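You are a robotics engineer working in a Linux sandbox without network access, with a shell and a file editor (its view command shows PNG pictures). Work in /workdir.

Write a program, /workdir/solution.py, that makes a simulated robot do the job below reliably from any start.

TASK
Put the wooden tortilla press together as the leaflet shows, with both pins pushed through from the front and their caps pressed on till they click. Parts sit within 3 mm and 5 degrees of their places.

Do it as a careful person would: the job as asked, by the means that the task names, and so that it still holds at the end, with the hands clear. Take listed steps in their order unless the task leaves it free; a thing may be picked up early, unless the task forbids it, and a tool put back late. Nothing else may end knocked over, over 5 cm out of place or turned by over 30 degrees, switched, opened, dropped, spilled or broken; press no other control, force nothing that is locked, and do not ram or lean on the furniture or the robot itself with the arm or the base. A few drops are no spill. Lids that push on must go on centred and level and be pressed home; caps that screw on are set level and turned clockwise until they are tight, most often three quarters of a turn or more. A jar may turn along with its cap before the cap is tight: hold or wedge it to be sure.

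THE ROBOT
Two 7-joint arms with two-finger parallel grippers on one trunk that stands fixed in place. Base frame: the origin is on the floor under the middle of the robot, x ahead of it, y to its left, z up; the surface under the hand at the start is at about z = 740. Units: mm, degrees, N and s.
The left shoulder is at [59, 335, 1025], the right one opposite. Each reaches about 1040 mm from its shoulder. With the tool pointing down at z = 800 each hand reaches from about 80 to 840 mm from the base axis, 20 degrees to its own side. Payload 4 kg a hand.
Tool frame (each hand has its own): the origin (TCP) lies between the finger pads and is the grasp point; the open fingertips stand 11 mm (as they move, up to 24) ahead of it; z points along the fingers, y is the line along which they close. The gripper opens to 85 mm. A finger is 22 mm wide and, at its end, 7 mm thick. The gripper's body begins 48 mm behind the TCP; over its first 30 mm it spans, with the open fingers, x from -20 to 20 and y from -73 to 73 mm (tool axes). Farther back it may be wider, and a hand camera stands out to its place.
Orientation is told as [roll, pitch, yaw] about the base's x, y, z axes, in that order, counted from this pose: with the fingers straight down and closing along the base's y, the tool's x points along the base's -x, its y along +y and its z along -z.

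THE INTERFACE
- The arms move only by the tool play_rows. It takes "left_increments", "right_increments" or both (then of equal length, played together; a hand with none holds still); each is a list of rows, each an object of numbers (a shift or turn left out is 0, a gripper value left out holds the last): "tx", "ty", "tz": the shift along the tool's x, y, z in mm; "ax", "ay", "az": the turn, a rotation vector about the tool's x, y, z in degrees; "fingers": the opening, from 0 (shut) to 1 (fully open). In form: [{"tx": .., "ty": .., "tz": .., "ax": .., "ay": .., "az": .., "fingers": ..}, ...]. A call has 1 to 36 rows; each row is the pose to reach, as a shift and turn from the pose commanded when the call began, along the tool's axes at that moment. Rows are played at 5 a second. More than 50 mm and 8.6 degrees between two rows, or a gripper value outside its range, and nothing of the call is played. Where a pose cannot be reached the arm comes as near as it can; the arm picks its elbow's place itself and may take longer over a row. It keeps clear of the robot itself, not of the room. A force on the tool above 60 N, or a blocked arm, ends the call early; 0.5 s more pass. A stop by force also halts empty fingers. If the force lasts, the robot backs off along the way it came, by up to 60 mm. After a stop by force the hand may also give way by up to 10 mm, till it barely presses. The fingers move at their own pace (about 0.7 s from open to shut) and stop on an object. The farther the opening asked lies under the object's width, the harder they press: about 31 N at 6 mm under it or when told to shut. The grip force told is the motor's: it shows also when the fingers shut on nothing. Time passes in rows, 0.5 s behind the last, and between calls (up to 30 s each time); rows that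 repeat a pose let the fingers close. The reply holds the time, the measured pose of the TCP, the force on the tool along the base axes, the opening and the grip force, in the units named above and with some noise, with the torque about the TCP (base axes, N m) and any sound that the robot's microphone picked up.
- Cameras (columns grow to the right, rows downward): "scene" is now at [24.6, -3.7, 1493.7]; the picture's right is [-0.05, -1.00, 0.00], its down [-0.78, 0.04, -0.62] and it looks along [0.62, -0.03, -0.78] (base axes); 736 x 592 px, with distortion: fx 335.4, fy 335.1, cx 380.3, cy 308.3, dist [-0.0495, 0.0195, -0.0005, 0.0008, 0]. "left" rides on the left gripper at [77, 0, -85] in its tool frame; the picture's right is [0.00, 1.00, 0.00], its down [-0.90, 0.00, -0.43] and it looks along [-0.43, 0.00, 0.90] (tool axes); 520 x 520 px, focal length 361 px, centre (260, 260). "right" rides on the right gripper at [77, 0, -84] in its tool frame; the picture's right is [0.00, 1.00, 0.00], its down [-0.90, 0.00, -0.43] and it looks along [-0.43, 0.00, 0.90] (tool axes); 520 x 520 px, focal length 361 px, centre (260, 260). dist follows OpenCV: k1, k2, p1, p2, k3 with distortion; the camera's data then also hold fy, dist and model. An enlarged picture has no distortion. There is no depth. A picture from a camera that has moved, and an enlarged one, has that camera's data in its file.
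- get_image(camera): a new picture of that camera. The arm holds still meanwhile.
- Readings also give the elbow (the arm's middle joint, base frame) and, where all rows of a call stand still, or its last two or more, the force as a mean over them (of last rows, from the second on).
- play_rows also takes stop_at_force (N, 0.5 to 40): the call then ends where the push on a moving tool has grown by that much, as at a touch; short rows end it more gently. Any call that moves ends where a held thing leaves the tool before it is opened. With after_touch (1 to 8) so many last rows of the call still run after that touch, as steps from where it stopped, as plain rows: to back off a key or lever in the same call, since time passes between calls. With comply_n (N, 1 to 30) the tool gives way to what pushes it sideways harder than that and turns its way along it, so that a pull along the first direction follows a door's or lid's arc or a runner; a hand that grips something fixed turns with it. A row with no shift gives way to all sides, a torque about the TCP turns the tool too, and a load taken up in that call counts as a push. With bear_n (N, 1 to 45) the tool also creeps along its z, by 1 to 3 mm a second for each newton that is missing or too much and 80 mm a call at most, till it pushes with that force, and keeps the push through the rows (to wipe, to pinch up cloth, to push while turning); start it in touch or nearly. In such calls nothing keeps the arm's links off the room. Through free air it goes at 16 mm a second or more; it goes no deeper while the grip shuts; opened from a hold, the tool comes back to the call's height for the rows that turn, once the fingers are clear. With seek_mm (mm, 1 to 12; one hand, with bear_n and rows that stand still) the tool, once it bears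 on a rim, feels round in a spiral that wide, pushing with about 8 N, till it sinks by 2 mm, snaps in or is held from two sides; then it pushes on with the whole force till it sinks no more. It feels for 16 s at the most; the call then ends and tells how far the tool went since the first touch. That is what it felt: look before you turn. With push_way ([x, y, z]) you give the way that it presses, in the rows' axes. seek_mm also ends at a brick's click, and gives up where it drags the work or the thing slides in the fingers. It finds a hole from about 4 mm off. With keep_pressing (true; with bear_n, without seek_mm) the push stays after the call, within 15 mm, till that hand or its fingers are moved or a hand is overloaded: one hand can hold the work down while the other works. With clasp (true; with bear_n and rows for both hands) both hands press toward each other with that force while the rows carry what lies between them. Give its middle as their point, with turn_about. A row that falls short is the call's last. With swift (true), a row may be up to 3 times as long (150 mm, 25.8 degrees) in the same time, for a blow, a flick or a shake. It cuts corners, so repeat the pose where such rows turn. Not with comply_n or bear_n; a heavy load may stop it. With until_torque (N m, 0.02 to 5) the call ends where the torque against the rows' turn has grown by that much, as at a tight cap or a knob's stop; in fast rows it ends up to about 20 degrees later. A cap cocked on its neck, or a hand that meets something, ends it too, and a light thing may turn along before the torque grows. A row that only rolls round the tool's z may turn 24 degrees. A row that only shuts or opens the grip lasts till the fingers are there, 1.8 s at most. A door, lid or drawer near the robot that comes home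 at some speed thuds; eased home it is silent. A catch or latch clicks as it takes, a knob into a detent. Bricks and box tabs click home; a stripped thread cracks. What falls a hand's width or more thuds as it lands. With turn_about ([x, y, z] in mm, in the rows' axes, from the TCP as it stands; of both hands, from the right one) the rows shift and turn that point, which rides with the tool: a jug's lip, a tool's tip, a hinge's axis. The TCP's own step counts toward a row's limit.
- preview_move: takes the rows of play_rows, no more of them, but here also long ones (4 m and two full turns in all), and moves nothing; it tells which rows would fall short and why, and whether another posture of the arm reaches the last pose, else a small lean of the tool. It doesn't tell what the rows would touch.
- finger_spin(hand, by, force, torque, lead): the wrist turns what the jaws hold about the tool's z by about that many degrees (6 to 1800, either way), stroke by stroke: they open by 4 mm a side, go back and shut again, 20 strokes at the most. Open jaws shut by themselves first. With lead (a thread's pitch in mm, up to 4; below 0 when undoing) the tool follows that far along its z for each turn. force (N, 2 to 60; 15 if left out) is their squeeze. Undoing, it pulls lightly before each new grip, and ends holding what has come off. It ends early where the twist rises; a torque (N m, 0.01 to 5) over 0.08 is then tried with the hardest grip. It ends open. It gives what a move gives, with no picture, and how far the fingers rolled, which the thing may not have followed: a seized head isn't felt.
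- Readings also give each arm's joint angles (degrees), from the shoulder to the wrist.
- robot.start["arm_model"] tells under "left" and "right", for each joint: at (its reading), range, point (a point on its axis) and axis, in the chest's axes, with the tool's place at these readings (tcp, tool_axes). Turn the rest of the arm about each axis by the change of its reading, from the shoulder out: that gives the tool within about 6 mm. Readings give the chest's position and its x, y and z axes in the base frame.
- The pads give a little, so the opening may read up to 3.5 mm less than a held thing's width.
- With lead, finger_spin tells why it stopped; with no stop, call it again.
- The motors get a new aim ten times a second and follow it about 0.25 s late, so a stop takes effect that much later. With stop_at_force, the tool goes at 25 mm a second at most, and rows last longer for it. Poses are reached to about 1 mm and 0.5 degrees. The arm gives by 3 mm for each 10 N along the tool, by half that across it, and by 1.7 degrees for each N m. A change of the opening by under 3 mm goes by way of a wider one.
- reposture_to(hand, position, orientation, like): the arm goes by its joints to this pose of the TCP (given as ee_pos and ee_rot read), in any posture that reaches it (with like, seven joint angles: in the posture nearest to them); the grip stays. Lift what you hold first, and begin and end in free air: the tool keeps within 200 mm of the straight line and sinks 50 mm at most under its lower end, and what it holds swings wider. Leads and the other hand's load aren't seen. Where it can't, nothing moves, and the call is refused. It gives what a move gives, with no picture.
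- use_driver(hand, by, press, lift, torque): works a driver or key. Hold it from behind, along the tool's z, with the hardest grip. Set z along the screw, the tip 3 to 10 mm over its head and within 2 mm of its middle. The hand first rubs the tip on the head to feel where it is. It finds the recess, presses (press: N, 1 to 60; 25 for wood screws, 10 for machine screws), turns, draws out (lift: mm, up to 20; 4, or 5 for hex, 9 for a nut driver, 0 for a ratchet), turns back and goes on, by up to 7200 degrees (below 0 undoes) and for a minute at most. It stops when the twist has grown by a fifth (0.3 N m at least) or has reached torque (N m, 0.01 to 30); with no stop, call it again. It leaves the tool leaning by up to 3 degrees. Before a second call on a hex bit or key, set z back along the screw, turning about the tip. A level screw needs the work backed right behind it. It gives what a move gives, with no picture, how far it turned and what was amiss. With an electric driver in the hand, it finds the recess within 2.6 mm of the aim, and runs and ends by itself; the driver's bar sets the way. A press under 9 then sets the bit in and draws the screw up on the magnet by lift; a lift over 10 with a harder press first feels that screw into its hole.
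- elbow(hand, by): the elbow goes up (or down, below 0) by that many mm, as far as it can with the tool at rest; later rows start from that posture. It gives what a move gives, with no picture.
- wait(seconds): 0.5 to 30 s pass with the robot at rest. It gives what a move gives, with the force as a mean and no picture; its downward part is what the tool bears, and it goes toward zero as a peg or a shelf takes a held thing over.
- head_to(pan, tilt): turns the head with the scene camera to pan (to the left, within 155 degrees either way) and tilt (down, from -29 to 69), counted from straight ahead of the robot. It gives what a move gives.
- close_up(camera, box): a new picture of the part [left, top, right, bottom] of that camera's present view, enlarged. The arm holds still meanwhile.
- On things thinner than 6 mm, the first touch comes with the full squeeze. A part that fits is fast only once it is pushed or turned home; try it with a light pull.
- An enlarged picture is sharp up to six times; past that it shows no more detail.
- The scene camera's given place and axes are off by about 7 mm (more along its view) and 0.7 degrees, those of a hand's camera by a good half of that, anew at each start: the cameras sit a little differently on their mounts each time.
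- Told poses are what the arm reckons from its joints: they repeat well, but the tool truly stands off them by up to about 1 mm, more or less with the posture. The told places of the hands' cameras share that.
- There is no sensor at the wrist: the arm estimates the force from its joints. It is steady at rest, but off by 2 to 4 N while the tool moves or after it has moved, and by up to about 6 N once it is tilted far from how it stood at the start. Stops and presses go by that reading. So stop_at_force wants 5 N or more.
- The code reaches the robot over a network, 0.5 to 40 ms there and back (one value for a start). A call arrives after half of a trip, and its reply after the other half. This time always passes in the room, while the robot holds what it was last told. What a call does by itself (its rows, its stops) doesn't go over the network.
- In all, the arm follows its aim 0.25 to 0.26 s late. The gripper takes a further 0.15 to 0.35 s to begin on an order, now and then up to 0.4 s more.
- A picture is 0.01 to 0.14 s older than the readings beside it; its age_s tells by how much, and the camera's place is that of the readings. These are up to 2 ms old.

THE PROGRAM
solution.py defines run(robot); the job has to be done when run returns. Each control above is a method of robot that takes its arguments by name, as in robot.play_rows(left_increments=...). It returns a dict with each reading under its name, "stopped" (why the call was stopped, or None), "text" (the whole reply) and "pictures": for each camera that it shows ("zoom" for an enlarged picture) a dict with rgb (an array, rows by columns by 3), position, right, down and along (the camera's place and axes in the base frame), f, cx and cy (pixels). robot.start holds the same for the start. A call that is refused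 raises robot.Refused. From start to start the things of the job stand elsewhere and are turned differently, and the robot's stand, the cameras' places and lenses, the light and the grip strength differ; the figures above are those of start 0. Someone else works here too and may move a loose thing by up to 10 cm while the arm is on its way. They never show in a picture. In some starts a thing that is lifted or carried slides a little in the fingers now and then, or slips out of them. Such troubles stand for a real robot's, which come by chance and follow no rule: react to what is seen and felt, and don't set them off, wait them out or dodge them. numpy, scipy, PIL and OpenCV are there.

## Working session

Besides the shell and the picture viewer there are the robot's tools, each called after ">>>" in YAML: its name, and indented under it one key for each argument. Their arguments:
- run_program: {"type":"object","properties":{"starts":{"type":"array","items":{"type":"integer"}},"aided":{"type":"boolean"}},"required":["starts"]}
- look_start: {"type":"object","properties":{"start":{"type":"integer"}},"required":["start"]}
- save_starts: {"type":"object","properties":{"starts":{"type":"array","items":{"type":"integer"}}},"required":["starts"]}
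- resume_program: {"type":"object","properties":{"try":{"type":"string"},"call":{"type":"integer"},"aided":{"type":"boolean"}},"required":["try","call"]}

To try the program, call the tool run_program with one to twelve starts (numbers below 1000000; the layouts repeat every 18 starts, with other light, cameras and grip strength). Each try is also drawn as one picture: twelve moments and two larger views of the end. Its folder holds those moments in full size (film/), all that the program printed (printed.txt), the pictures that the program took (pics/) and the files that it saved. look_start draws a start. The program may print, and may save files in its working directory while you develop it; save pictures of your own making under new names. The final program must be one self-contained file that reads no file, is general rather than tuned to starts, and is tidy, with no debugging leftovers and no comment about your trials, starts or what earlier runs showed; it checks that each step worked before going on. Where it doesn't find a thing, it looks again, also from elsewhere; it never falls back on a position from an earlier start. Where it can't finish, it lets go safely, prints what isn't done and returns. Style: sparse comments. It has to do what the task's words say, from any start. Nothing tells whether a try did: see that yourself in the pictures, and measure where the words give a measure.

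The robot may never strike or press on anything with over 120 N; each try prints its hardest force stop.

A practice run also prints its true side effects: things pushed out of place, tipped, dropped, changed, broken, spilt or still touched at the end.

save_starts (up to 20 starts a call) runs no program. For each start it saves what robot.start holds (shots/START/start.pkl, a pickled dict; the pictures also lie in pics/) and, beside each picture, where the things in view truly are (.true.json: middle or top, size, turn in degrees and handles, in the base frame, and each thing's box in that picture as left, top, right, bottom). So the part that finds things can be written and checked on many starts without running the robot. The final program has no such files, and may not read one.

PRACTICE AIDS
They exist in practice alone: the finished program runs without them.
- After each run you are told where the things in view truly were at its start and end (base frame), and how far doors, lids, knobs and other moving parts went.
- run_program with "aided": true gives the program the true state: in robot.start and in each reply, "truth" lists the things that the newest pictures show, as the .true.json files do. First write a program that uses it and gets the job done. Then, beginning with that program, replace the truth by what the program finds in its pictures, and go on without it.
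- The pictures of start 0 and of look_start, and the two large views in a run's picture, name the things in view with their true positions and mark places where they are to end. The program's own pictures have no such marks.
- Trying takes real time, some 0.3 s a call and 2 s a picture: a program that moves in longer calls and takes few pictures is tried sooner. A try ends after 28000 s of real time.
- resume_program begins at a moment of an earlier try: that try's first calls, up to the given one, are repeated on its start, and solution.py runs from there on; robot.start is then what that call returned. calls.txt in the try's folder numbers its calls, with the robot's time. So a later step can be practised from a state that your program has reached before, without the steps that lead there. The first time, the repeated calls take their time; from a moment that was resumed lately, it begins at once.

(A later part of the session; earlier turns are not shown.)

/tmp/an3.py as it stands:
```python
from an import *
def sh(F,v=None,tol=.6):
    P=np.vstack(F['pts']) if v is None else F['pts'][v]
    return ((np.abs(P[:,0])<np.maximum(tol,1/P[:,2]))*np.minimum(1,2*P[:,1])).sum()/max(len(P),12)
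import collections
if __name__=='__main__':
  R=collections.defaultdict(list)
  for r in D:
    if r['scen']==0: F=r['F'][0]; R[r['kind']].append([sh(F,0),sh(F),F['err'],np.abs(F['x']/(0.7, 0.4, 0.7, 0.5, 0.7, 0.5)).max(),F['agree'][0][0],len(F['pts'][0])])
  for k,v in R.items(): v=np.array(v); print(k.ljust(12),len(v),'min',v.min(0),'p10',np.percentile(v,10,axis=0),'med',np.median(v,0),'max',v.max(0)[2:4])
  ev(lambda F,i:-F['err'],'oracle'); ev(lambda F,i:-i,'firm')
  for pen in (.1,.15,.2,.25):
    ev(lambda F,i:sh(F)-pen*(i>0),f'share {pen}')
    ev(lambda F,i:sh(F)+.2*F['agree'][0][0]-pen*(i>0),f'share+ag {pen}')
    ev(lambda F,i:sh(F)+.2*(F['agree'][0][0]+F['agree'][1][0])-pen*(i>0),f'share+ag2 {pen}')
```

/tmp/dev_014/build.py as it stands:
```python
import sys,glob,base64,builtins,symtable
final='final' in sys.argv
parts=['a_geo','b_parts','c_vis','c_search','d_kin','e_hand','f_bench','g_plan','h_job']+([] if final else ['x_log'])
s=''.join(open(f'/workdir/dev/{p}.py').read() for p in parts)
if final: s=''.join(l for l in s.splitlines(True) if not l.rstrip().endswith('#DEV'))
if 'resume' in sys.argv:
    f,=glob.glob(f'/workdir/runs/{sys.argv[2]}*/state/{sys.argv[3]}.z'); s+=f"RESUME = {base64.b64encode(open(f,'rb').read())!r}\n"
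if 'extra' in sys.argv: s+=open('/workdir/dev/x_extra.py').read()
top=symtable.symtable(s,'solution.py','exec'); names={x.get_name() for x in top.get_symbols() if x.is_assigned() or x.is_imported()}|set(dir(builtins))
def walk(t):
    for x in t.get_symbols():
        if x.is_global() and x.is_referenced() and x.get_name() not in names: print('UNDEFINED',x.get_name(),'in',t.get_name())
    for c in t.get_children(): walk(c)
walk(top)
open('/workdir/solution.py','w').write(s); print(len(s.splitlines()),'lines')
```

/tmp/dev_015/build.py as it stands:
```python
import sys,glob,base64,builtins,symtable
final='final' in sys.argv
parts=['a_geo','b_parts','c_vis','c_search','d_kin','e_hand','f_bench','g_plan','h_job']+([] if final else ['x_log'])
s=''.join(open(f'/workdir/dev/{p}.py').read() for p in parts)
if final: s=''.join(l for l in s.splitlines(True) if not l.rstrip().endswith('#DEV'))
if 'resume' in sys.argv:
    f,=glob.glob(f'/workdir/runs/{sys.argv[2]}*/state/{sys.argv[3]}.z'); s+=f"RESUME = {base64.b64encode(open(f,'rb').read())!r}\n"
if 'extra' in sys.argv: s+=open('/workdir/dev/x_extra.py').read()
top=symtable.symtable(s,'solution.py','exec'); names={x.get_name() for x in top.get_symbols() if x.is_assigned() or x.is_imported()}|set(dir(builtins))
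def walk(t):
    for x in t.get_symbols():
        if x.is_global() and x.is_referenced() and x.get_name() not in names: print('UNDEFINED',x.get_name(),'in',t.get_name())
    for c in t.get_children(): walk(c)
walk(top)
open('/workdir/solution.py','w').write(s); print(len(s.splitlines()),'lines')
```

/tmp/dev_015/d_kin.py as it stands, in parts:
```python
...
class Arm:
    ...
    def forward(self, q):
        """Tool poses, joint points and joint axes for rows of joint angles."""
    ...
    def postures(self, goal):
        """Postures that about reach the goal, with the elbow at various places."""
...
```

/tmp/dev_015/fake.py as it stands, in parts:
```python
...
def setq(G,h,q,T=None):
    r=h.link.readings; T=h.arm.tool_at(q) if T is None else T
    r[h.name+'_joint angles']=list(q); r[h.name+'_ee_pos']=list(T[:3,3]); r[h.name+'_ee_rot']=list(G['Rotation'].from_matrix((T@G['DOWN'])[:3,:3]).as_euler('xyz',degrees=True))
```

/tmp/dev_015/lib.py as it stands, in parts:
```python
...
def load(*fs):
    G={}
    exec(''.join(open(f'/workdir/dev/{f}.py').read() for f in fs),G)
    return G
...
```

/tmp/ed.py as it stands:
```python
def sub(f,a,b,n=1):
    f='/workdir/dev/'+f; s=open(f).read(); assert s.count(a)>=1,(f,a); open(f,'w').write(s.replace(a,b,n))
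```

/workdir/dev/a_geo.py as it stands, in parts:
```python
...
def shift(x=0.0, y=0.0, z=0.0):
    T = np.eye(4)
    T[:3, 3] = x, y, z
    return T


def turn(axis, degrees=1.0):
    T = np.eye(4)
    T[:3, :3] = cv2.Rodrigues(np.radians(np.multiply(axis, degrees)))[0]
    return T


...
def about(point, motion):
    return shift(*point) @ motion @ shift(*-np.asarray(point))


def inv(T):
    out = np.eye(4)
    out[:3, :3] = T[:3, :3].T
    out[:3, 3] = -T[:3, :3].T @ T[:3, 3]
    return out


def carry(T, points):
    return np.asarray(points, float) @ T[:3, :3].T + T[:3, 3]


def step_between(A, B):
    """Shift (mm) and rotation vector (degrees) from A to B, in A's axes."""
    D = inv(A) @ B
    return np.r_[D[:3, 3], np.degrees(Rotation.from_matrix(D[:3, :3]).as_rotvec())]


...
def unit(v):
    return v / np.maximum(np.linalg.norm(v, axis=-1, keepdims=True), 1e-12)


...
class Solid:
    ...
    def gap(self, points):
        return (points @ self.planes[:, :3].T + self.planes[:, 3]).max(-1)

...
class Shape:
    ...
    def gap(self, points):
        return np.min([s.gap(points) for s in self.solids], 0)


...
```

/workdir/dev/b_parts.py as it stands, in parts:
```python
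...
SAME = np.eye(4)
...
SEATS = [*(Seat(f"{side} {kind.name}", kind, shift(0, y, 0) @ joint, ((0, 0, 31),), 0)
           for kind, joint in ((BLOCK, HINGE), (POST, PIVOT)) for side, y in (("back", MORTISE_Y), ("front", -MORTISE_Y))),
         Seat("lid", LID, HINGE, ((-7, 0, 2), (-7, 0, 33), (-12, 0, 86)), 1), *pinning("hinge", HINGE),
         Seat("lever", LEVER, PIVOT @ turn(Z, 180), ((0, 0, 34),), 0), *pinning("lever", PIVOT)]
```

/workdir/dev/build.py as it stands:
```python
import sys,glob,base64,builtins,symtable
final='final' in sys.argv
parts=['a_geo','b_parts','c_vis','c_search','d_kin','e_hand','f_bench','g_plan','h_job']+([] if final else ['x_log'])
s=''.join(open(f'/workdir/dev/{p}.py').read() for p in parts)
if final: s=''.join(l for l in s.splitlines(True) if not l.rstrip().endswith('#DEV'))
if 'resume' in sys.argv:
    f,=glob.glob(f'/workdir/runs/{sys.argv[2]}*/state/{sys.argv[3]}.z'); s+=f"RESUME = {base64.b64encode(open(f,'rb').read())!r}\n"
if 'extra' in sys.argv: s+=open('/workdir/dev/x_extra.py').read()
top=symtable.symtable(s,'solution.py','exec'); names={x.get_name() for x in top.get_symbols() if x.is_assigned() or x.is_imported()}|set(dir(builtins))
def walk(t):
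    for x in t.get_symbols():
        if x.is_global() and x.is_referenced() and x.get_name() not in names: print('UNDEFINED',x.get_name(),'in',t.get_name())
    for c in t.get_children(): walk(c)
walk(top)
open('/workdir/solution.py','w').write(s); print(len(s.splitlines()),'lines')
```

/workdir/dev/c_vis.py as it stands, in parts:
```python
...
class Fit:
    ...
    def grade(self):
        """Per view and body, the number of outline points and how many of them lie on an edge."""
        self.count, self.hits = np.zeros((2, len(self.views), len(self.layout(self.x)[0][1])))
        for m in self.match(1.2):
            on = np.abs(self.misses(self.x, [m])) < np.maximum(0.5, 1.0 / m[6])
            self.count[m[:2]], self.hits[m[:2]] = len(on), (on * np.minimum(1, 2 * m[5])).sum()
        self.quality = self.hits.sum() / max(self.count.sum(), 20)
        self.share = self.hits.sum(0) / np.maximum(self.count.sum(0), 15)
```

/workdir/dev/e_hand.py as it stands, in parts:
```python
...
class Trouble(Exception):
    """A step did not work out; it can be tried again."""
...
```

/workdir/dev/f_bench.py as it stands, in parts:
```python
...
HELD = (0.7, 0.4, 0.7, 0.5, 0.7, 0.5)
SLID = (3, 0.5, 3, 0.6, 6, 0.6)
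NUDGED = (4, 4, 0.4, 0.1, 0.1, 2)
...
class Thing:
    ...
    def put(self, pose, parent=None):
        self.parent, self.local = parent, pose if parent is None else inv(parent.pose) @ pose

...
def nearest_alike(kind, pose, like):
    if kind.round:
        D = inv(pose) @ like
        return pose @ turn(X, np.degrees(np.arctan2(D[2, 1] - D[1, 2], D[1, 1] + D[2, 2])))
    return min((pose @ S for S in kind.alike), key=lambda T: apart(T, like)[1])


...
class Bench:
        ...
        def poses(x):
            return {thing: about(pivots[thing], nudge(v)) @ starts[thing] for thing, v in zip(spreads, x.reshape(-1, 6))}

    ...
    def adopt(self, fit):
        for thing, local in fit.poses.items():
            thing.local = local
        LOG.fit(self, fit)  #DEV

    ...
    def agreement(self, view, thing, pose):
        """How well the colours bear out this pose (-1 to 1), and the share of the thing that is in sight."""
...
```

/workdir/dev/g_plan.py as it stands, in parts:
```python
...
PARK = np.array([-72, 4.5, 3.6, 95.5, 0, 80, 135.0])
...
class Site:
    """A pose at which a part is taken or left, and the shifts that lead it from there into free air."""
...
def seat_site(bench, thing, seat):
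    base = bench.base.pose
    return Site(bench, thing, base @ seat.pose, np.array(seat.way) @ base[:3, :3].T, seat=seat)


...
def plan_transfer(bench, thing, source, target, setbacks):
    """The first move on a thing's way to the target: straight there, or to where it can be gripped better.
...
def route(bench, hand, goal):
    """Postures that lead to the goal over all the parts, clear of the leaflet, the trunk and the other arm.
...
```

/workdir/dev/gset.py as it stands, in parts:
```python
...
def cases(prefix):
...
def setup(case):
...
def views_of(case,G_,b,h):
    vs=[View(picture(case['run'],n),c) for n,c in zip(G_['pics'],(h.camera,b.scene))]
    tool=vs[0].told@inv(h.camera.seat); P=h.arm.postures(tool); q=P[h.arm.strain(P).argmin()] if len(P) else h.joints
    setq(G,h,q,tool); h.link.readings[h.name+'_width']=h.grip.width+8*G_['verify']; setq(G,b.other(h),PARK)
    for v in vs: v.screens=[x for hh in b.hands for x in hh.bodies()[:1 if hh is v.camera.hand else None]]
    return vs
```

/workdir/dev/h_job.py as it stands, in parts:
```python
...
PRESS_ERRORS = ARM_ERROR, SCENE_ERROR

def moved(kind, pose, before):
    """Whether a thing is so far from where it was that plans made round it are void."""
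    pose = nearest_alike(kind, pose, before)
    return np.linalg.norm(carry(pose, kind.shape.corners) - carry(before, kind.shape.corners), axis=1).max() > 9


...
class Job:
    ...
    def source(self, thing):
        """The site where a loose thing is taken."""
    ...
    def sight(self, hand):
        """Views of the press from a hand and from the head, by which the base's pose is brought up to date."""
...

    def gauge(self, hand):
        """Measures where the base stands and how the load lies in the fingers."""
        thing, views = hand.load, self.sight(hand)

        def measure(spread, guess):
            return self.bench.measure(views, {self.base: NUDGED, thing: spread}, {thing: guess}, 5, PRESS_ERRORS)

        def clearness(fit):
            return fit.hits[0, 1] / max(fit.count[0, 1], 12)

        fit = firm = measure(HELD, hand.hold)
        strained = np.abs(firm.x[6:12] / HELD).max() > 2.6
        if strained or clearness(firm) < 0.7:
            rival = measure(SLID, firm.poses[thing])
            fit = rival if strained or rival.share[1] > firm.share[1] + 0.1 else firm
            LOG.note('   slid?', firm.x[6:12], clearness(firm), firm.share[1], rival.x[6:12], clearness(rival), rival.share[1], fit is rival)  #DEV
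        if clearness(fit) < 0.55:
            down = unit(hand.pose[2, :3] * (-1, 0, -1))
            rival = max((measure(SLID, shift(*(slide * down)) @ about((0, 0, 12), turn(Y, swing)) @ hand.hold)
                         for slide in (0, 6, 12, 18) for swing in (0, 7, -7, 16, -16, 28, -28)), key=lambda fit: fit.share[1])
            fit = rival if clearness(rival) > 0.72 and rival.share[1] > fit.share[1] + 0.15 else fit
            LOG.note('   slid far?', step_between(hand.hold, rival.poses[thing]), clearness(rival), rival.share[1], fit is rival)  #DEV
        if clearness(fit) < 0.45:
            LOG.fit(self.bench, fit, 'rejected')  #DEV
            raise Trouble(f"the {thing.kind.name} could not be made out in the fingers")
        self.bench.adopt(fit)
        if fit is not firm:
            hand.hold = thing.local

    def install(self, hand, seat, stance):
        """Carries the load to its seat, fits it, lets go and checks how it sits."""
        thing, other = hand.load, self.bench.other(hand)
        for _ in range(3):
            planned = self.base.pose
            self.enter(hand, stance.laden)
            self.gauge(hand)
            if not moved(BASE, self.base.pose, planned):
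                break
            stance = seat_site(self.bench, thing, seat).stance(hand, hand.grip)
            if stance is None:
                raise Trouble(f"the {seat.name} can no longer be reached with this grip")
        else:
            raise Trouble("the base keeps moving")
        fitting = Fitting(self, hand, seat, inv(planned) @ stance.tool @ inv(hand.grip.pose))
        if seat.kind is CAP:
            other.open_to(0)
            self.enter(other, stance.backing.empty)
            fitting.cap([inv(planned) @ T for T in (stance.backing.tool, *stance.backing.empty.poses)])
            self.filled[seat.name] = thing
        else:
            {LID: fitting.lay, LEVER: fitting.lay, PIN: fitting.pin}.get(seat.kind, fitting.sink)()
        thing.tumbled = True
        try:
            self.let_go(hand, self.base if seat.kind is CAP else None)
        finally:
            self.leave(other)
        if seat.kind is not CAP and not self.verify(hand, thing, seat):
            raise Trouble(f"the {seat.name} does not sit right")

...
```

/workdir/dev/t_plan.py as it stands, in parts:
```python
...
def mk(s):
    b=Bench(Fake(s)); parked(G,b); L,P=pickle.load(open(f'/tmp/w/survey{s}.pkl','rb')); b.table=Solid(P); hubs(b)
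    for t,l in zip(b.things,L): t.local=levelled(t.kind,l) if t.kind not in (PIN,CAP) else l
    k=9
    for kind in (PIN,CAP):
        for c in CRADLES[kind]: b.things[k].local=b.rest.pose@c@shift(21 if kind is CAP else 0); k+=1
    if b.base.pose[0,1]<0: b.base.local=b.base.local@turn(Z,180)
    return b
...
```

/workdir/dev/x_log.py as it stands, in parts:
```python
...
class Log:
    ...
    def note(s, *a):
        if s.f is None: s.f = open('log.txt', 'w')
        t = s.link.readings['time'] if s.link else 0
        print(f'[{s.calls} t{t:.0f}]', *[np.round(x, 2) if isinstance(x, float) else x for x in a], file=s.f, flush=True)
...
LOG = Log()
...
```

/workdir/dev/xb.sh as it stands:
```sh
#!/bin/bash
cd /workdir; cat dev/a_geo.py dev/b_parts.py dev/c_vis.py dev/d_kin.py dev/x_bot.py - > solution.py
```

```bash
cd /tmp; cat > /tmp/an4.py <<'E'
from an3 import *
for r in D:
    sc=[sh(F)+.2*F['agree'][0][0]-.18*(i>0) for i,F in enumerate(r['F'])]; F=r['F'][int(np.argmax(sc))]; F0=r['F'][0]
    if (r['scen']==0 and (F['err']>2.5 or sh(F0,0)<.5)) or r['scen']==2 or (r['kind']=='lever' and F['err']>2.5):
        print(r['run'][2:],r['pics'][0],r['kind'][-5:],r['scen'],r['d'].round(0),'s %.0f w %.0f'%(r['s'],r['w']),'err %.1f'%F['err'],F['step'][[0,2,4]].round(1),'sh %.2f %.2f | %.2f %.2f'%(sh(F,0),sh(F,1),sh(F0,0),sh(F0,1)),[len(p) for p in F['pts']+F0['pts']],'ag',np.round([a[0] for a in F['agree']+F0['agree']],2))
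E
python3 an4.py
```

```text
4_start1 112  post 0 [ 2. -0.  1.] s 0 w 0 err 1.1 [0.4 0.3 0.4] sh 0.32 0.97 | 0.32 0.97 [22, 63, 22, 63] ag [0.58 0.61 0.58 0.61]
4_start11 428 cap 0 [-1.  2.  1.] s 0 w 0 err 13.1 [-5.6 13.2 -3.4] sh 0.71 0.08 | 0.40 0.01 [24, 39, 20, 50] ag [ 0.96 -1.    0.99 -1.  ]
4_start13 152 block 2 [-6.  0.  2.] s 0 w 0 err 6.0 [-0. -0. -0.] sh 0.73 0.34 | 0.73 0.34 [23, 39, 23, 39] ag [0.78 0.86 0.78 0.86]
4_start2 164 lid 2 [1. 0. 4.] s 0 w 0 err 1.2 [0.4 4.8 0.1] sh 0.99 0.82 | 0.47 0.64 [242, 456, 217, 459] ag [0.72 0.89 0.73 0.88]
4_start7 381 cap 0 [ 1. -0.  1.] s 0 w 0 err 0.1 [0.1 0.1 0. ] sh 0.45 0.36 | 0.45 0.36 [20, 52, 20, 52] ag [ 1.   -0.73  1.   -0.73]
4_start9 108 block 2 [ 3. -0.  2.] s 0 w 0 err 2.8 [0.2 0.2 0.1] sh 0.28 0.98 | 0.28 0.98 [18, 47, 18, 47] ag [0.84 0.59 0.84 0.59]
5_start0 268 cap 0 [1. 0. 1.] s 0 w 0 err 2.0 [ 0.1  2.4 -0.9] sh 1.00 0.90 | 0.00 0.93 [20, 54, 20, 54] ag [0.73 1.   0.69 1.  ]
5_start0 276 cap 0 [ 1. -1.  2.] s 0 w 0 err 1.6 [-0.   1.4  0.4] sh 0.95 0.90 | 0.05 0.82 [20, 48, 20, 50] ag [0.87 1.   0.83 1.  ]
5_start10 292 cap 0 [0. 0. 0.] s 0 w 0 err 2.1 [ 2.8  1.2 -5.6] sh 1.00 0.42 | 0.16 0.50 [20, 5, 20, 6] ag [0.78 0.   0.73 0.  ]
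5_start10 300 cap 0 [ 1. -1.  0.] s 0 w 0 err 3.4 [-1.3 -0.1  6.9] sh 0.95 0.08 | 0.20 0.17 [20, 1, 20, 3] ag [0.83 0.   0.79 0.  ]
5_start12 117  post 2 [ 2.  0. -4.] s 0 w 0 err 4.3 [ 0.1 -0.1  0.1] sh 0.94 0.72 | 0.94 0.72 [76, 87, 76, 87] ag [0.58 0.75 0.58 0.75]
5_start12 121  post 2 [ 2. -0. -4.] s 0 w 0 err 4.4 [ 0.1 -0.1  0. ] sh 0.88 0.69 | 0.88 0.69 [76, 78, 76, 78] ag [0.62 0.83 0.62 0.83]
5_start13 329 lever 1 [-1. -0.  1.] s 1 w 11 err 2.7 [-3.2  3.3 11.4] sh 0.82 0.75 | 0.13 0.11 [205, 259, 154, 248] ag [0.91 0.98 0.83 0.32]
5_start14 087 block 0 [ 0. -1.  0.] s 0 w 0 err 4.4 [-3.8  3.2  6.9] sh 1.00 0.63 | 0.71 0.32 [40, 19, 21, 19] ag [0.86 0.85 0.89 0.83]
5_start15 306 lever 2 [-1. -0.  4.] s 0 w 0 err 3.3 [-0.6  3.8 -1.4] sh 0.86 0.71 | 0.40 0.71 [235, 195, 236, 192] ag [0.8  0.97 0.8  0.96]
5_start15 310 lever 2 [-2. -0.  4.] s 0 w 0 err 3.4 [-0.6  3.3 -1.2] sh 0.83 0.67 | 0.38 0.73 [235, 187, 235, 185] ag [0.81 0.96 0.82 0.97]
5_start15 388 cap 2 [-2. -0.  3.] s 0 w 0 err 3.3 [ 0.1  0.1 -0. ] sh 0.81 0.02 | 0.81 0.02 [58, 49, 58, 49] ag [0.55 0.   0.55 0.  ]
5_start17 054 block 0 [-1. -0. -1.] s 0 w 0 err 1.1 [-0.  -0.6 -0.8] sh 1.00 0.93 | 0.33 0.93 [18, 28, 18, 29] ag [0.9  0.79 0.89 0.79]
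5_start17 254 cap 0 [-1.  1.  1.] s 0 w 0 err 4.7 [-4.  -1.9 13.8] sh 0.88 0.75 | 0.80 0.50 [16, 11, 20, 49] ag [0.73 0.2  0.74 0.2 ]
5_start5 088 block 0 [ 2. -0.  0.] s 0 w 0 err 3.1 [-1.3  0.4  4.8] sh 0.98 0.93 | 0.78 0.58 [50, 17, 36, 19] ag [0.89 0.83 0.9  0.84]
5_start5 287 lever 2 [-2. -0. 10.] s 0 w 0 err 3.5 [-2.6 10.3  1.8] sh 0.94 0.89 | 0.14 0.55 [134, 126, 105, 99] ag [0.98 0.96 0.92 0.97]
5_start5 290 lever 2 [-2.  0. 10.] s 0 w 0 err 3.9 [-3.1 10.5  1.9] sh 0.95 0.96 | 0.18 0.76 [134, 97, 105, 93] ag [0.98 0.96 0.92 0.95]
5_start5 359 cap 0 [ 1. -1. -2.] s 0 w 0 err 2.1 [ 0.6 -1.7 -0.7] sh 1.00 0.82 | 0.11 0.72 [20, 50, 20, 46] ag [0.74 0.2  0.75 0.2 ]
5_start5 368 cap 0 [ 1.  0. -2.] s 0 w 0 err 2.2 [ 0.6 -1.9 -0.4] sh 0.95 0.82 | 0.09 0.65 [20, 45, 20, 46] ag [0.84 0.   0.85 0.2 ]
4_start10 086 block 0 [ 0. -0. -0.] s 0 w 0 err 5.2 [-1.3  4.6 -3.8] sh 1.00 0.00 | 0.56 0.00 [14, 0, 18, 0] ag [0.88 0.   0.86 0.  ]
4_start13 116 block 2 [-5.  0. 11.] s 0 w 0 err 12.1 [1.3 4.3 4.7] sh 0.95 0.51 | 0.52 0.06 [42, 28, 40, 30] ag [0.82 0.33 0.7  0.19]
4_start13 216 block 0 [1. 0. 1.] s 0 w 0 err 19.4 [-1.7 19.5 -3.3] sh 0.62 0.76 | 0.59 0.15 [12, 42, 26, 36] ag [0.82 0.86 0.88 0.35]
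4_start4 338 cap 2 [-5. -0.  2.] s 0 w 0 err 0.5 [-4.   3.  -2.8] sh 0.91 0.59 | 0.21 0.40 [22, 51, 21, 49] ag [0.73 0.99 0.67 0.8 ]
5_start0 053 block 2 [ 0. -1. 19.] s 0 w 0 err 1.6 [-1.  20.2  0.3] sh 0.92 0.96 | 0.78 0.10 [39, 53, 46, 38] ag [0.78 0.76 0.11 0.34]
5_start10 088 block 0 [-0.  0.  0.] s 0 w 0 err 5.1 [-1.   4.7 -4.3] sh 1.00 0.00 | 0.78 0.00 [14, 0, 18, 0] ag [0.88 0.   0.86 0.  ]
5_start12 088 block 0 [-2.  0.  0.] s 0 w 0 err 2.7 [ 1.6 -0.2 -5. ] sh 1.00 0.00 | 0.77 0.00 [39, 0, 39, 0] ag [0.85 0.   0.8  0.  ]
5_start12 091 block 0 [-1. -0.  0.] s 0 w 0 err 3.1 [ 1.3 -0.6 -5.2] sh 0.97 0.00 | 0.72 0.00 [39, 0, 39, 0] ag [0.84 0.   0.9  0.  ]
5_start12 143  post 0 [1. 1. 1.] s 0 w 0 err 0.5 [ 0.3  0.3 -0. ] sh 0.13 0.98 | 0.13 0.98 [20, 110, 20, 110] ag [0.78 0.9  0.78 0.9 ]
5_start12 146  post 0 [1. 1. 2.] s 0 w 0 err 0.5 [0.3 0.3 0. ] sh 0.27 0.97 | 0.27 0.97 [20, 99, 20, 99] ag [0.81 0.89 0.81 0.89]
5_start12 268 lever 0 [-0. -0.  3.] s 0 w 0 err 3.1 [0.  2.2 0.5] sh 0.88 0.91 | 0.60 0.59 [118, 142, 120, 139] ag [0.97 0.97 0.98 0.97]
5_start12 271 lever 0 [0. 0. 2.] s 0 w 0 err 3.7 [0.1 3.4 0.2] sh 0.88 0.77 | 0.64 0.60 [118, 160, 120, 154] ag [0.97 0.97 0.97 0.97]
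5_start12 271 lever 1 [0. 0. 2.] s 9 w -1 err 2.8 [-2.  11.2 -0.9] sh 0.91 0.74 | 0.31 0.09 [119, 159, 115, 134] ag [0.97 0.97 0.98 0.83]
5_start13 084 block 2 [-1. -0. 18.] s 0 w 0 err 3.1 [-0.  16.7  2.3] sh 0.84 0.98 | 0.64 0.39 [38, 50, 40, 37] ag [0.81 0.86 0.23 0.47]
5_start13 356 pin 0 [0. 0. 0.] s 0 w 0 err 5.6 [ 1.4  0.4 -3.3] sh 0.94 0.00 | 0.72 0.00 [80, 0, 78, 0] ag [0.75 0.   0.89 0.  ]
5_start13 484 cap 0 [-3. -1. -1.] s 0 w 0 err 3.6 [-0.2  4.1 -1.1] sh 0.57 0.83 | 0.11 0.36 [20, 49, 20, 49] ag [0.6  0.85 0.79 0.85]
5_start14 311 lever 1 [ 1. -0.  1.] s 8 w -7 err 3.7 [ 2.4 11.3 -6.9] sh 0.93 0.96 | 0.26 0.32 [96, 71, 93, 64] ag [0.99 0.95 0.97 0.97]
5_start15 275 cap 0 [-1. -0. -0.] s 0 w 0 err 2.1 [-1.4 -1.2  1.6] sh 0.88 0.84 | 0.46 0.85 [60, 53, 60, 53] ag [0.91 1.   0.96 1.  ]
5_start17 346 cap 0 [-1.  0. -0.] s 0 w 0 err 0.5 [-0.5 -0.  -0. ] sh 0.45 1.00 | 0.45 1.00 [20, 51, 20, 51] ag [0.61 1.   0.61 1.  ]
5_start5 173 lid 2 [-0. -1.  6.] s 0 w 0 err 1.1 [0.3 6.5 0.1] sh 0.97 0.71 | 0.41 0.64 [247, 259, 218, 257] ag [0.87 0.88 0.85 0.87]
5_start5 176 lid 2 [0. 0. 7.] s 0 w 0 err 0.7 [ 0.7  6.5 -0.3] sh 0.98 0.71 | 0.39 0.37 [251, 203, 218, 207] ag [0.85 0.88 0.84 0.89]
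5_start5 241 cap 0 [ 1.  0. -2.] s 0 w 0 err 0.1 [ 0.1 -0.  -0. ] sh 0.45 0.78 | 0.45 0.78 [20, 42, 20, 42] ag [0.76 0.   0.76 0.  ]
5_start9 078 block 2 [ 5. -1.  2.] s 0 w 0 err 2.2 [ 3.2  2.7 -0.7] sh 1.00 1.00 | 0.85 0.54 [45, 36, 41, 49] ag [0.66 0.94 0.42 0.58]
5_start9 082 block 2 [ 4. -1.  2.] s 0 w 0 err 1.6 [2.9 3.  0. ] sh 0.93 0.90 | 0.65 0.48 [45, 41, 41, 44] ag [0.77 0.93 0.61 0.54]
```

```bash
cd /tmp; cat > /tmp/an5.py <<'E'
from an3 import *
def sc(F,k,a):
    P=np.vstack(F['pts']); return sh(F)*max(len(P),12)/(len(P)+k)+a*F['agree'][0][0]
def sc2(F,k,a):
    return np.mean([sh(F,v)*max(len(F['pts'][v]),12)/(len(F['pts'][v])+k) for v in (0,1)])+a*F['agree'][0][0]
def pick(r,f,k,a,m0,m1,gate=True):
    F0=r['F'][0]
    if gate and sh(F0,0)>.8 and sh(F0)>.72: return F0
    return max(r['F'],key=lambda F:f(F,k,a)-(F is not F0)*(m0+m1*min(F['move'],6)))
for f in (sc,sc2):
 for k in (5,15,30):
  for a in (.1,.25):
   for m0,m1 in ((.03,.015),(.03,.025)):
    E=[(min(r['scen'],1),pick(r,f,k,a,m0,m1)['err']) for r in D]; E=np.array(E)
    print(f.__name__,k,a,m0,m1,[int(((E[:,0]==s)&(E[:,1]>t)).sum()) for s in (0,1) for t in (2.5,4.5)])
print(np.mean([sh(r['F'][0],0)>.8 and sh(r['F'][0])>.72 for r in D if r['scen']==0]))
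E
python3 an5.py
```

```text
sc 5 0.1 0.03 0.015 [8, 2, 34, 12]
sc 5 0.1 0.03 0.025 [7, 1, 34, 12]
sc 5 0.25 0.03 0.015 [8, 1, 33, 11]
sc 5 0.25 0.03 0.025 [7, 1, 33, 11]
sc 15 0.1 0.03 0.015 [7, 1, 32, 13]
sc 15 0.1 0.03 0.025 [5, 0, 34, 15]
sc 15 0.25 0.03 0.015 [8, 1, 31, 12]
sc 15 0.25 0.03 0.025 [5, 0, 33, 14]
sc 30 0.1 0.03 0.015 [6, 1, 34, 15]
sc 30 0.1 0.03 0.025 [5, 0, 38, 18]
sc 30 0.25 0.03 0.015 [6, 0, 31, 13]
sc 30 0.25 0.03 0.025 [5, 0, 33, 14]
sc2 5 0.1 0.03 0.015 [8, 2, 37, 15]
sc2 5 0.1 0.03 0.025 [4, 1, 38, 15]
sc2 5 0.25 0.03 0.015 [9, 2, 36, 12]
sc2 5 0.25 0.03 0.025 [4, 2, 37, 14]
sc2 15 0.1 0.03 0.015 [6, 1, 37, 15]
sc2 15 0.1 0.03 0.025 [3, 0, 39, 18]
sc2 15 0.25 0.03 0.015 [7, 2, 36, 15]
sc2 15 0.25 0.03 0.025 [3, 1, 38, 18]
sc2 30 0.1 0.03 0.015 [5, 0, 38, 15]
sc2 30 0.1 0.03 0.025 [3, 0, 49, 29]
sc2 30 0.25 0.03 0.015 [5, 1, 39, 16]
sc2 30 0.25 0.03 0.025 [3, 1, 47, 27]
0.7152777777777778
```

```bash
cd /workdir/dev; export PYTHONPATH=$PYTHONPATH:.:/tmp; python3 - <<'E'
from ed import sub
s=open('h_job.py').read()
a=s.index('    def gauge(self, hand):'); b=s.index('    def install(self')
s=s[:a]+'''    def gauge(self, hand):
        """Measures where the base stands and how the load lies in the fingers, where it may have slid or swung."""
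        bench, thing, views = self.bench, hand.load, self.sight(hand)

        def measure(spread, guess):
            fit = bench.measure(views, {thing: spread}, {thing: guess}, 5, PRESS_ERRORS)
            fit.colours = bench.agreement(views[0], thing, hand.pose @ fit.poses[thing])[0]
            slide = displacement(thing.kind, fit.poses[thing], hand.hold)
            doubt = (spread is SLID) * (0.03 + 0.02 * min(slide, 6))
            fit.merit = fit.hits.sum() / (fit.count.sum() + 15) + 0.25 * fit.colours - doubt
            return fit

        best = firm = measure(HELD, hand.hold)
        if firm.hits[0, 0] < 0.8 * max(firm.count[0, 0], 12) or firm.quality < 0.72:
            down = unit(hand.pose[2, :3] * (-1, 0, -1))
            rivals = [measure(SLID, shift(*(slide * down)) @ about((0, 0, 12), turn(Y, swing)) @ hand.hold)
                      for slide in (0, 5, 10, 15, 20) for swing in (0, 7, -7, 15, -15)]
            best = max([firm, *rivals], key=lambda fit: fit.merit)
            LOG.note('   slid?', step_between(SAME, best.poses[thing] @ inv(hand.hold)), firm.merit, best.merit, best.quality, best.colours)  #DEV
        if best.quality < 0.45 and best.colours < 0.3:
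            LOG.fit(bench, best, 'rejected')  #DEV
            raise Trouble(f"the {thing.kind.name} could not be made out in the fingers")
        if best is not firm:
            hand.hold = best.poses[thing]
        bench.adopt(bench.measure(views, {self.base: NUDGED, thing: HELD}, {thing: hand.hold}, 3, PRESS_ERRORS))

'''+s[b:]
s=s.replace('''def moved(kind, pose, before):
    """Whether a thing is so far from where it was that plans made round it are void."""
    pose = nearest_alike(kind, pose, before)
    return np.linalg.norm(carry(pose, kind.shape.corners) - carry(before, kind.shape.corners), axis=1).max() > 9
''','''def displacement(kind, pose, before):
    pose = nearest_alike(kind, pose, before)
    return np.linalg.norm(carry(pose, kind.shape.corners) - carry(before, kind.shape.corners), axis=1).max()


def moved(kind, pose, before):
    """Whether a thing is so far from where it was that plans made round it are void."""
    return displacement(kind, pose, before) > 9
''')
open('h_job.py','w').write(s)
sub('c_vis.py','np.maximum(0.5, 1.0 / m[6])','np.maximum(0.6, 1.0 / m[6])')
E
cat > /tmp/t2.py <<'E'
from gset import *
C=pickle.load(open('/tmp/w/cases.pkl','rb')); LOG.pics=False
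for c in C[::25]:
    job,b,h,t,seat=setup(c); h.hold=t.local; g=c['g'][0]; vs=views_of(c,g,b,h)
    b.base.local=b.measure(vs,{b.base:NUDGED},None,5,PRESS_ERRORS).poses[b.base]
    job.sight=lambda h:vs; t0=time.time(); job.gauge(h); print(t.kind.name,(t.middle-g['true']).round(1),round(time.time()-t0,1))
E
python3 /tmp/t2.py
cat > /tmp/t3.py <<'E'
from t_plan import *
# routes with loads: how near the edge and how high do they go?
for s in map(int,sys.argv[1:]):
    b=mk(s); out=[]
    for seat in SEATS[:5]+SEATS[7:8]:
        plans=[plan_transfer(b,t,Site(b,t,t.pose,taken=True),seat_site(b,t,seat),Counter()) for t in b.things if t.kind is seat.kind and t.parent is None]
        p=min([p for p in plans if p],key=lambda p:p.cost); t,h=p.thing,p.hand; edge0=-b.table.gap(t.middle)
        setq(G,h,p.source.laden.postures[-1]); h.link.readings[h.name+'_width']=p.grip.width; t.parent,t.local,h.load,h.grip=h,inv(p.grip.pose),t,p.grip
        t0=time.time(); q=[h.joints]+route(b,h,p.target.laden.postures[-1]); dt=time.time()-t0
        Q=np.vstack([np.linspace(a,c,20) for a,c in zip(q,q[1:])]); M=(h.arm.forward(Q)[0]@t.local@np.r_[t.kind.shape.middle,1])[:,:3]; e=-b.table.gap(M)
        out.append(f'{t.kind.name[-5:]} n{len(q)-1} edge {edge0:.0f}>{e[0]:.0f} min {e.min():.0f} z {M[:,2].max()-740:.0f} ({dt:.0f}s)')
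        h.load=None; t.put(b.base.pose@seat.pose,b.base); setq(G,h,PARK)
    print(s,' | '.join(out),flush=True)
E
(python3 /tmp/t3.py 0 2 4 6 10 12 14 16 > /tmp/o0.txt &); python3 /tmp/t3.py 1 3 5 7 9 11 15 17; cat /tmp/o0.txt
```

```text
hinge block [ 0.2  0.4 -0.7] 1.9
hinge block [ 0.1 -0.3  0.3] 0.1
cap [ 1.  -0.5 -0.2] 0.2
pin [-1.5 -0.6 -0.2] 0.2
hinge block [ 0.4 -0.2  0.6] 0.2
lever post [0.1 0.1 0.3] 0.2
lid [-0.1 -0.5 -0.2] 3.5
lever [ 1.4  0.  -0.3] 3.3
hinge block [ 0.3  0.9 -0.7] 2.3
1 block n1 edge 317>286 min 286 z 168 (0s) | block n2 edge 72>93 min 93 z 203 (0s) |  post n1 edge 215>208 min 208 z 195 (0s) |  post n2 edge 126>151 min 151 z 234 (0s) | lid n3 edge 274>299 min 276 z 224 (0s) | lever n1 edge 99>114 min 114 z 163 (0s)
3 block n1 edge 289>312 min 211 z 168 (0s) | block n1 edge 150>165 min 165 z 168 (0s) |  post n2 edge 284>319 min 246 z 220 (0s) |  post n1 edge 126>139 min 139 z 195 (0s) | lid n5 edge 267>295 min 189 z 250 (0s) | lever n2 edge 176>190 min 190 z 201 (0s)
5 block n1 edge 49>78 min 78 z 168 (0s) | block n2 edge 144>155 min 155 z 220 (0s) |  post n2 edge 189>207 min 123 z 224 (0s) |  post n2 edge 318>353 min 122 z 235 (0s) | lid n2 edge 263>293 min 249 z 216 (0s) | lever n2 edge 195>193 min 193 z 191 (0s)
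7 block n1 edge 154>184 min 184 z 168 (0s) | block n2 edge 191>193 min 193 z 192 (0s) |  post n2 edge 113>124 min 124 z 200 (0s) |  post n2 edge 251>245 min 216 z 221 (0s) | lid n2 edge 335>355 min 251 z 221 (0s) | lever n2 edge 35>69 min 69 z 186 (0s)
9 block n2 edge 179>183 min 105 z 218 (0s) | block n2 edge 218>241 min 105 z 207 (0s) |  post n3 edge 94>103 min 103 z 234 (0s) |  post n4 edge 238>235 min 171 z 228 (0s) | lid n1 edge 292>310 min 280 z 169 (0s) | lever n1 edge 220>205 min 104 z 156 (0s)
11 block n1 edge 107>138 min 138 z 168 (0s) | block n1 edge 228>258 min 163 z 168 (0s) |  post n1 edge 315>284 min 265 z 196 (0s) |  post n1 edge 170>183 min 183 z 197 (0s) | lid n2 edge 296>326 min 204 z 215 (0s) | lever n2 edge 204>207 min 207 z 208 (0s)
15 block n1 edge 85>107 min 107 z 168 (0s) | block n1 edge 39>75 min 75 z 171 (0s) |  post n2 edge 48>69 min 69 z 223 (0s) |  post n2 edge 287>265 min 265 z 218 (0s) | lid n2 edge 293>318 min 218 z 199 (0s) | lever n2 edge 218>217 min 217 z 185 (0s)
17 block n1 edge 123>129 min 129 z 168 (0s) | block n2 edge 262>297 min 244 z 220 (0s) |  post n5 edge 198>199 min 190 z 219 (0s) |  post n3 edge 175>210 min 191 z 223 (0s) | lid n2 edge 318>297 min 297 z 213 (0s) | lever n1 edge 175>180 min 180 z 156 (0s)
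0 block n1 edge 97>112 min 112 z 169 (0s) | block n1 edge 299>307 min 216 z 169 (0s) |  post n1 edge 175>184 min 184 z 195 (0s) |  post n1 edge 313>335 min 150 z 195 (0s) | lid n2 edge 244>271 min 220 z 222 (0s) | lever n3 edge 293>323 min 215 z 196 (0s)
2 block n1 edge 69>80 min 80 z 169 (0s) | block n1 edge 146>155 min 155 z 168 (0s) |  post n2 edge 299>328 min 200 z 247 (0s) |  post n2 edge 359>323 min 150 z 242 (0s) | lid n1 edge 319>347 min 184 z 169 (0s) | lever n3 edge 314>297 min 184 z 212 (0s)
4 block n3 edge 49>72 min 72 z 174 (0s) | block n1 edge 147>156 min 156 z 168 (0s) |  post n2 edge 185>191 min 191 z 232 (0s) |  post n2 edge 230>219 min 190 z 226 (0s) | lid n3 edge 242>271 min 271 z 216 (0s) | lever n2 edge 202>233 min 233 z 177 (0s)
6 block n2 edge 117>134 min 134 z 205 (0s) | block n1 edge 90>123 min 123 z 173 (0s) |  post n2 edge 237>232 min 163 z 235 (0s) |  post n2 edge 291>318 min 140 z 239 (0s) | lid n3 edge 322>323 min 246 z 216 (0s) | lever n2 edge 350>318 min 253 z 201 (0s)
10 block n2 edge 325>310 min 278 z 199 (0s) | block n1 edge 277>253 min 253 z 168 (0s) |  post n2 edge 222>218 min 90 z 208 (0s) |  post n1 edge 277>249 min 95 z 195 (0s) | lid n2 edge 318>282 min 208 z 192 (0s) | lever n2 edge 118>138 min 138 z 175 (0s)
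12 block n2 edge 98>107 min 107 z 212 (0s) | block n2 edge 136>149 min 149 z 174 (0s) |  post n2 edge 249>244 min 196 z 222 (0s) |  post n2 edge 350>320 min 185 z 239 (0s) | lid n2 edge 280>307 min 284 z 225 (0s) | lever n1 edge 273>268 min 268 z 158 (0s)
14 block n2 edge 158>194 min 194 z 205 (0s) | block n1 edge 77>109 min 109 z 168 (0s) |  post n2 edge 224>232 min 140 z 214 (0s) |  post n2 edge 342>348 min 139 z 227 (0s) | lid n2 edge 266>298 min 266 z 180 (0s) | lever n2 edge 205>205 min 205 z 197 (0s)
16 block n1 edge 210>208 min 208 z 168 (0s) | block n1 edge 290>271 min 188 z 168 (0s) |  post n2 edge 271>301 min 260 z 234 (0s) |  post n2 edge 36>52 min 52 z 212 (0s) | lid n2 edge 333>302 min 221 z 203 (0s) | lever n3 edge 196>191 min 183 z 217 (0s)
```

```bash
cd /workdir/dev; python3 build.py extra; rm -rf /tmp/dev_016; cp -r /workdir/dev /tmp/dev_016; df -h /workdir | tail -1
```

```text
2274 lines
/dev/vda        252G  3.6G   78G   5% /
```

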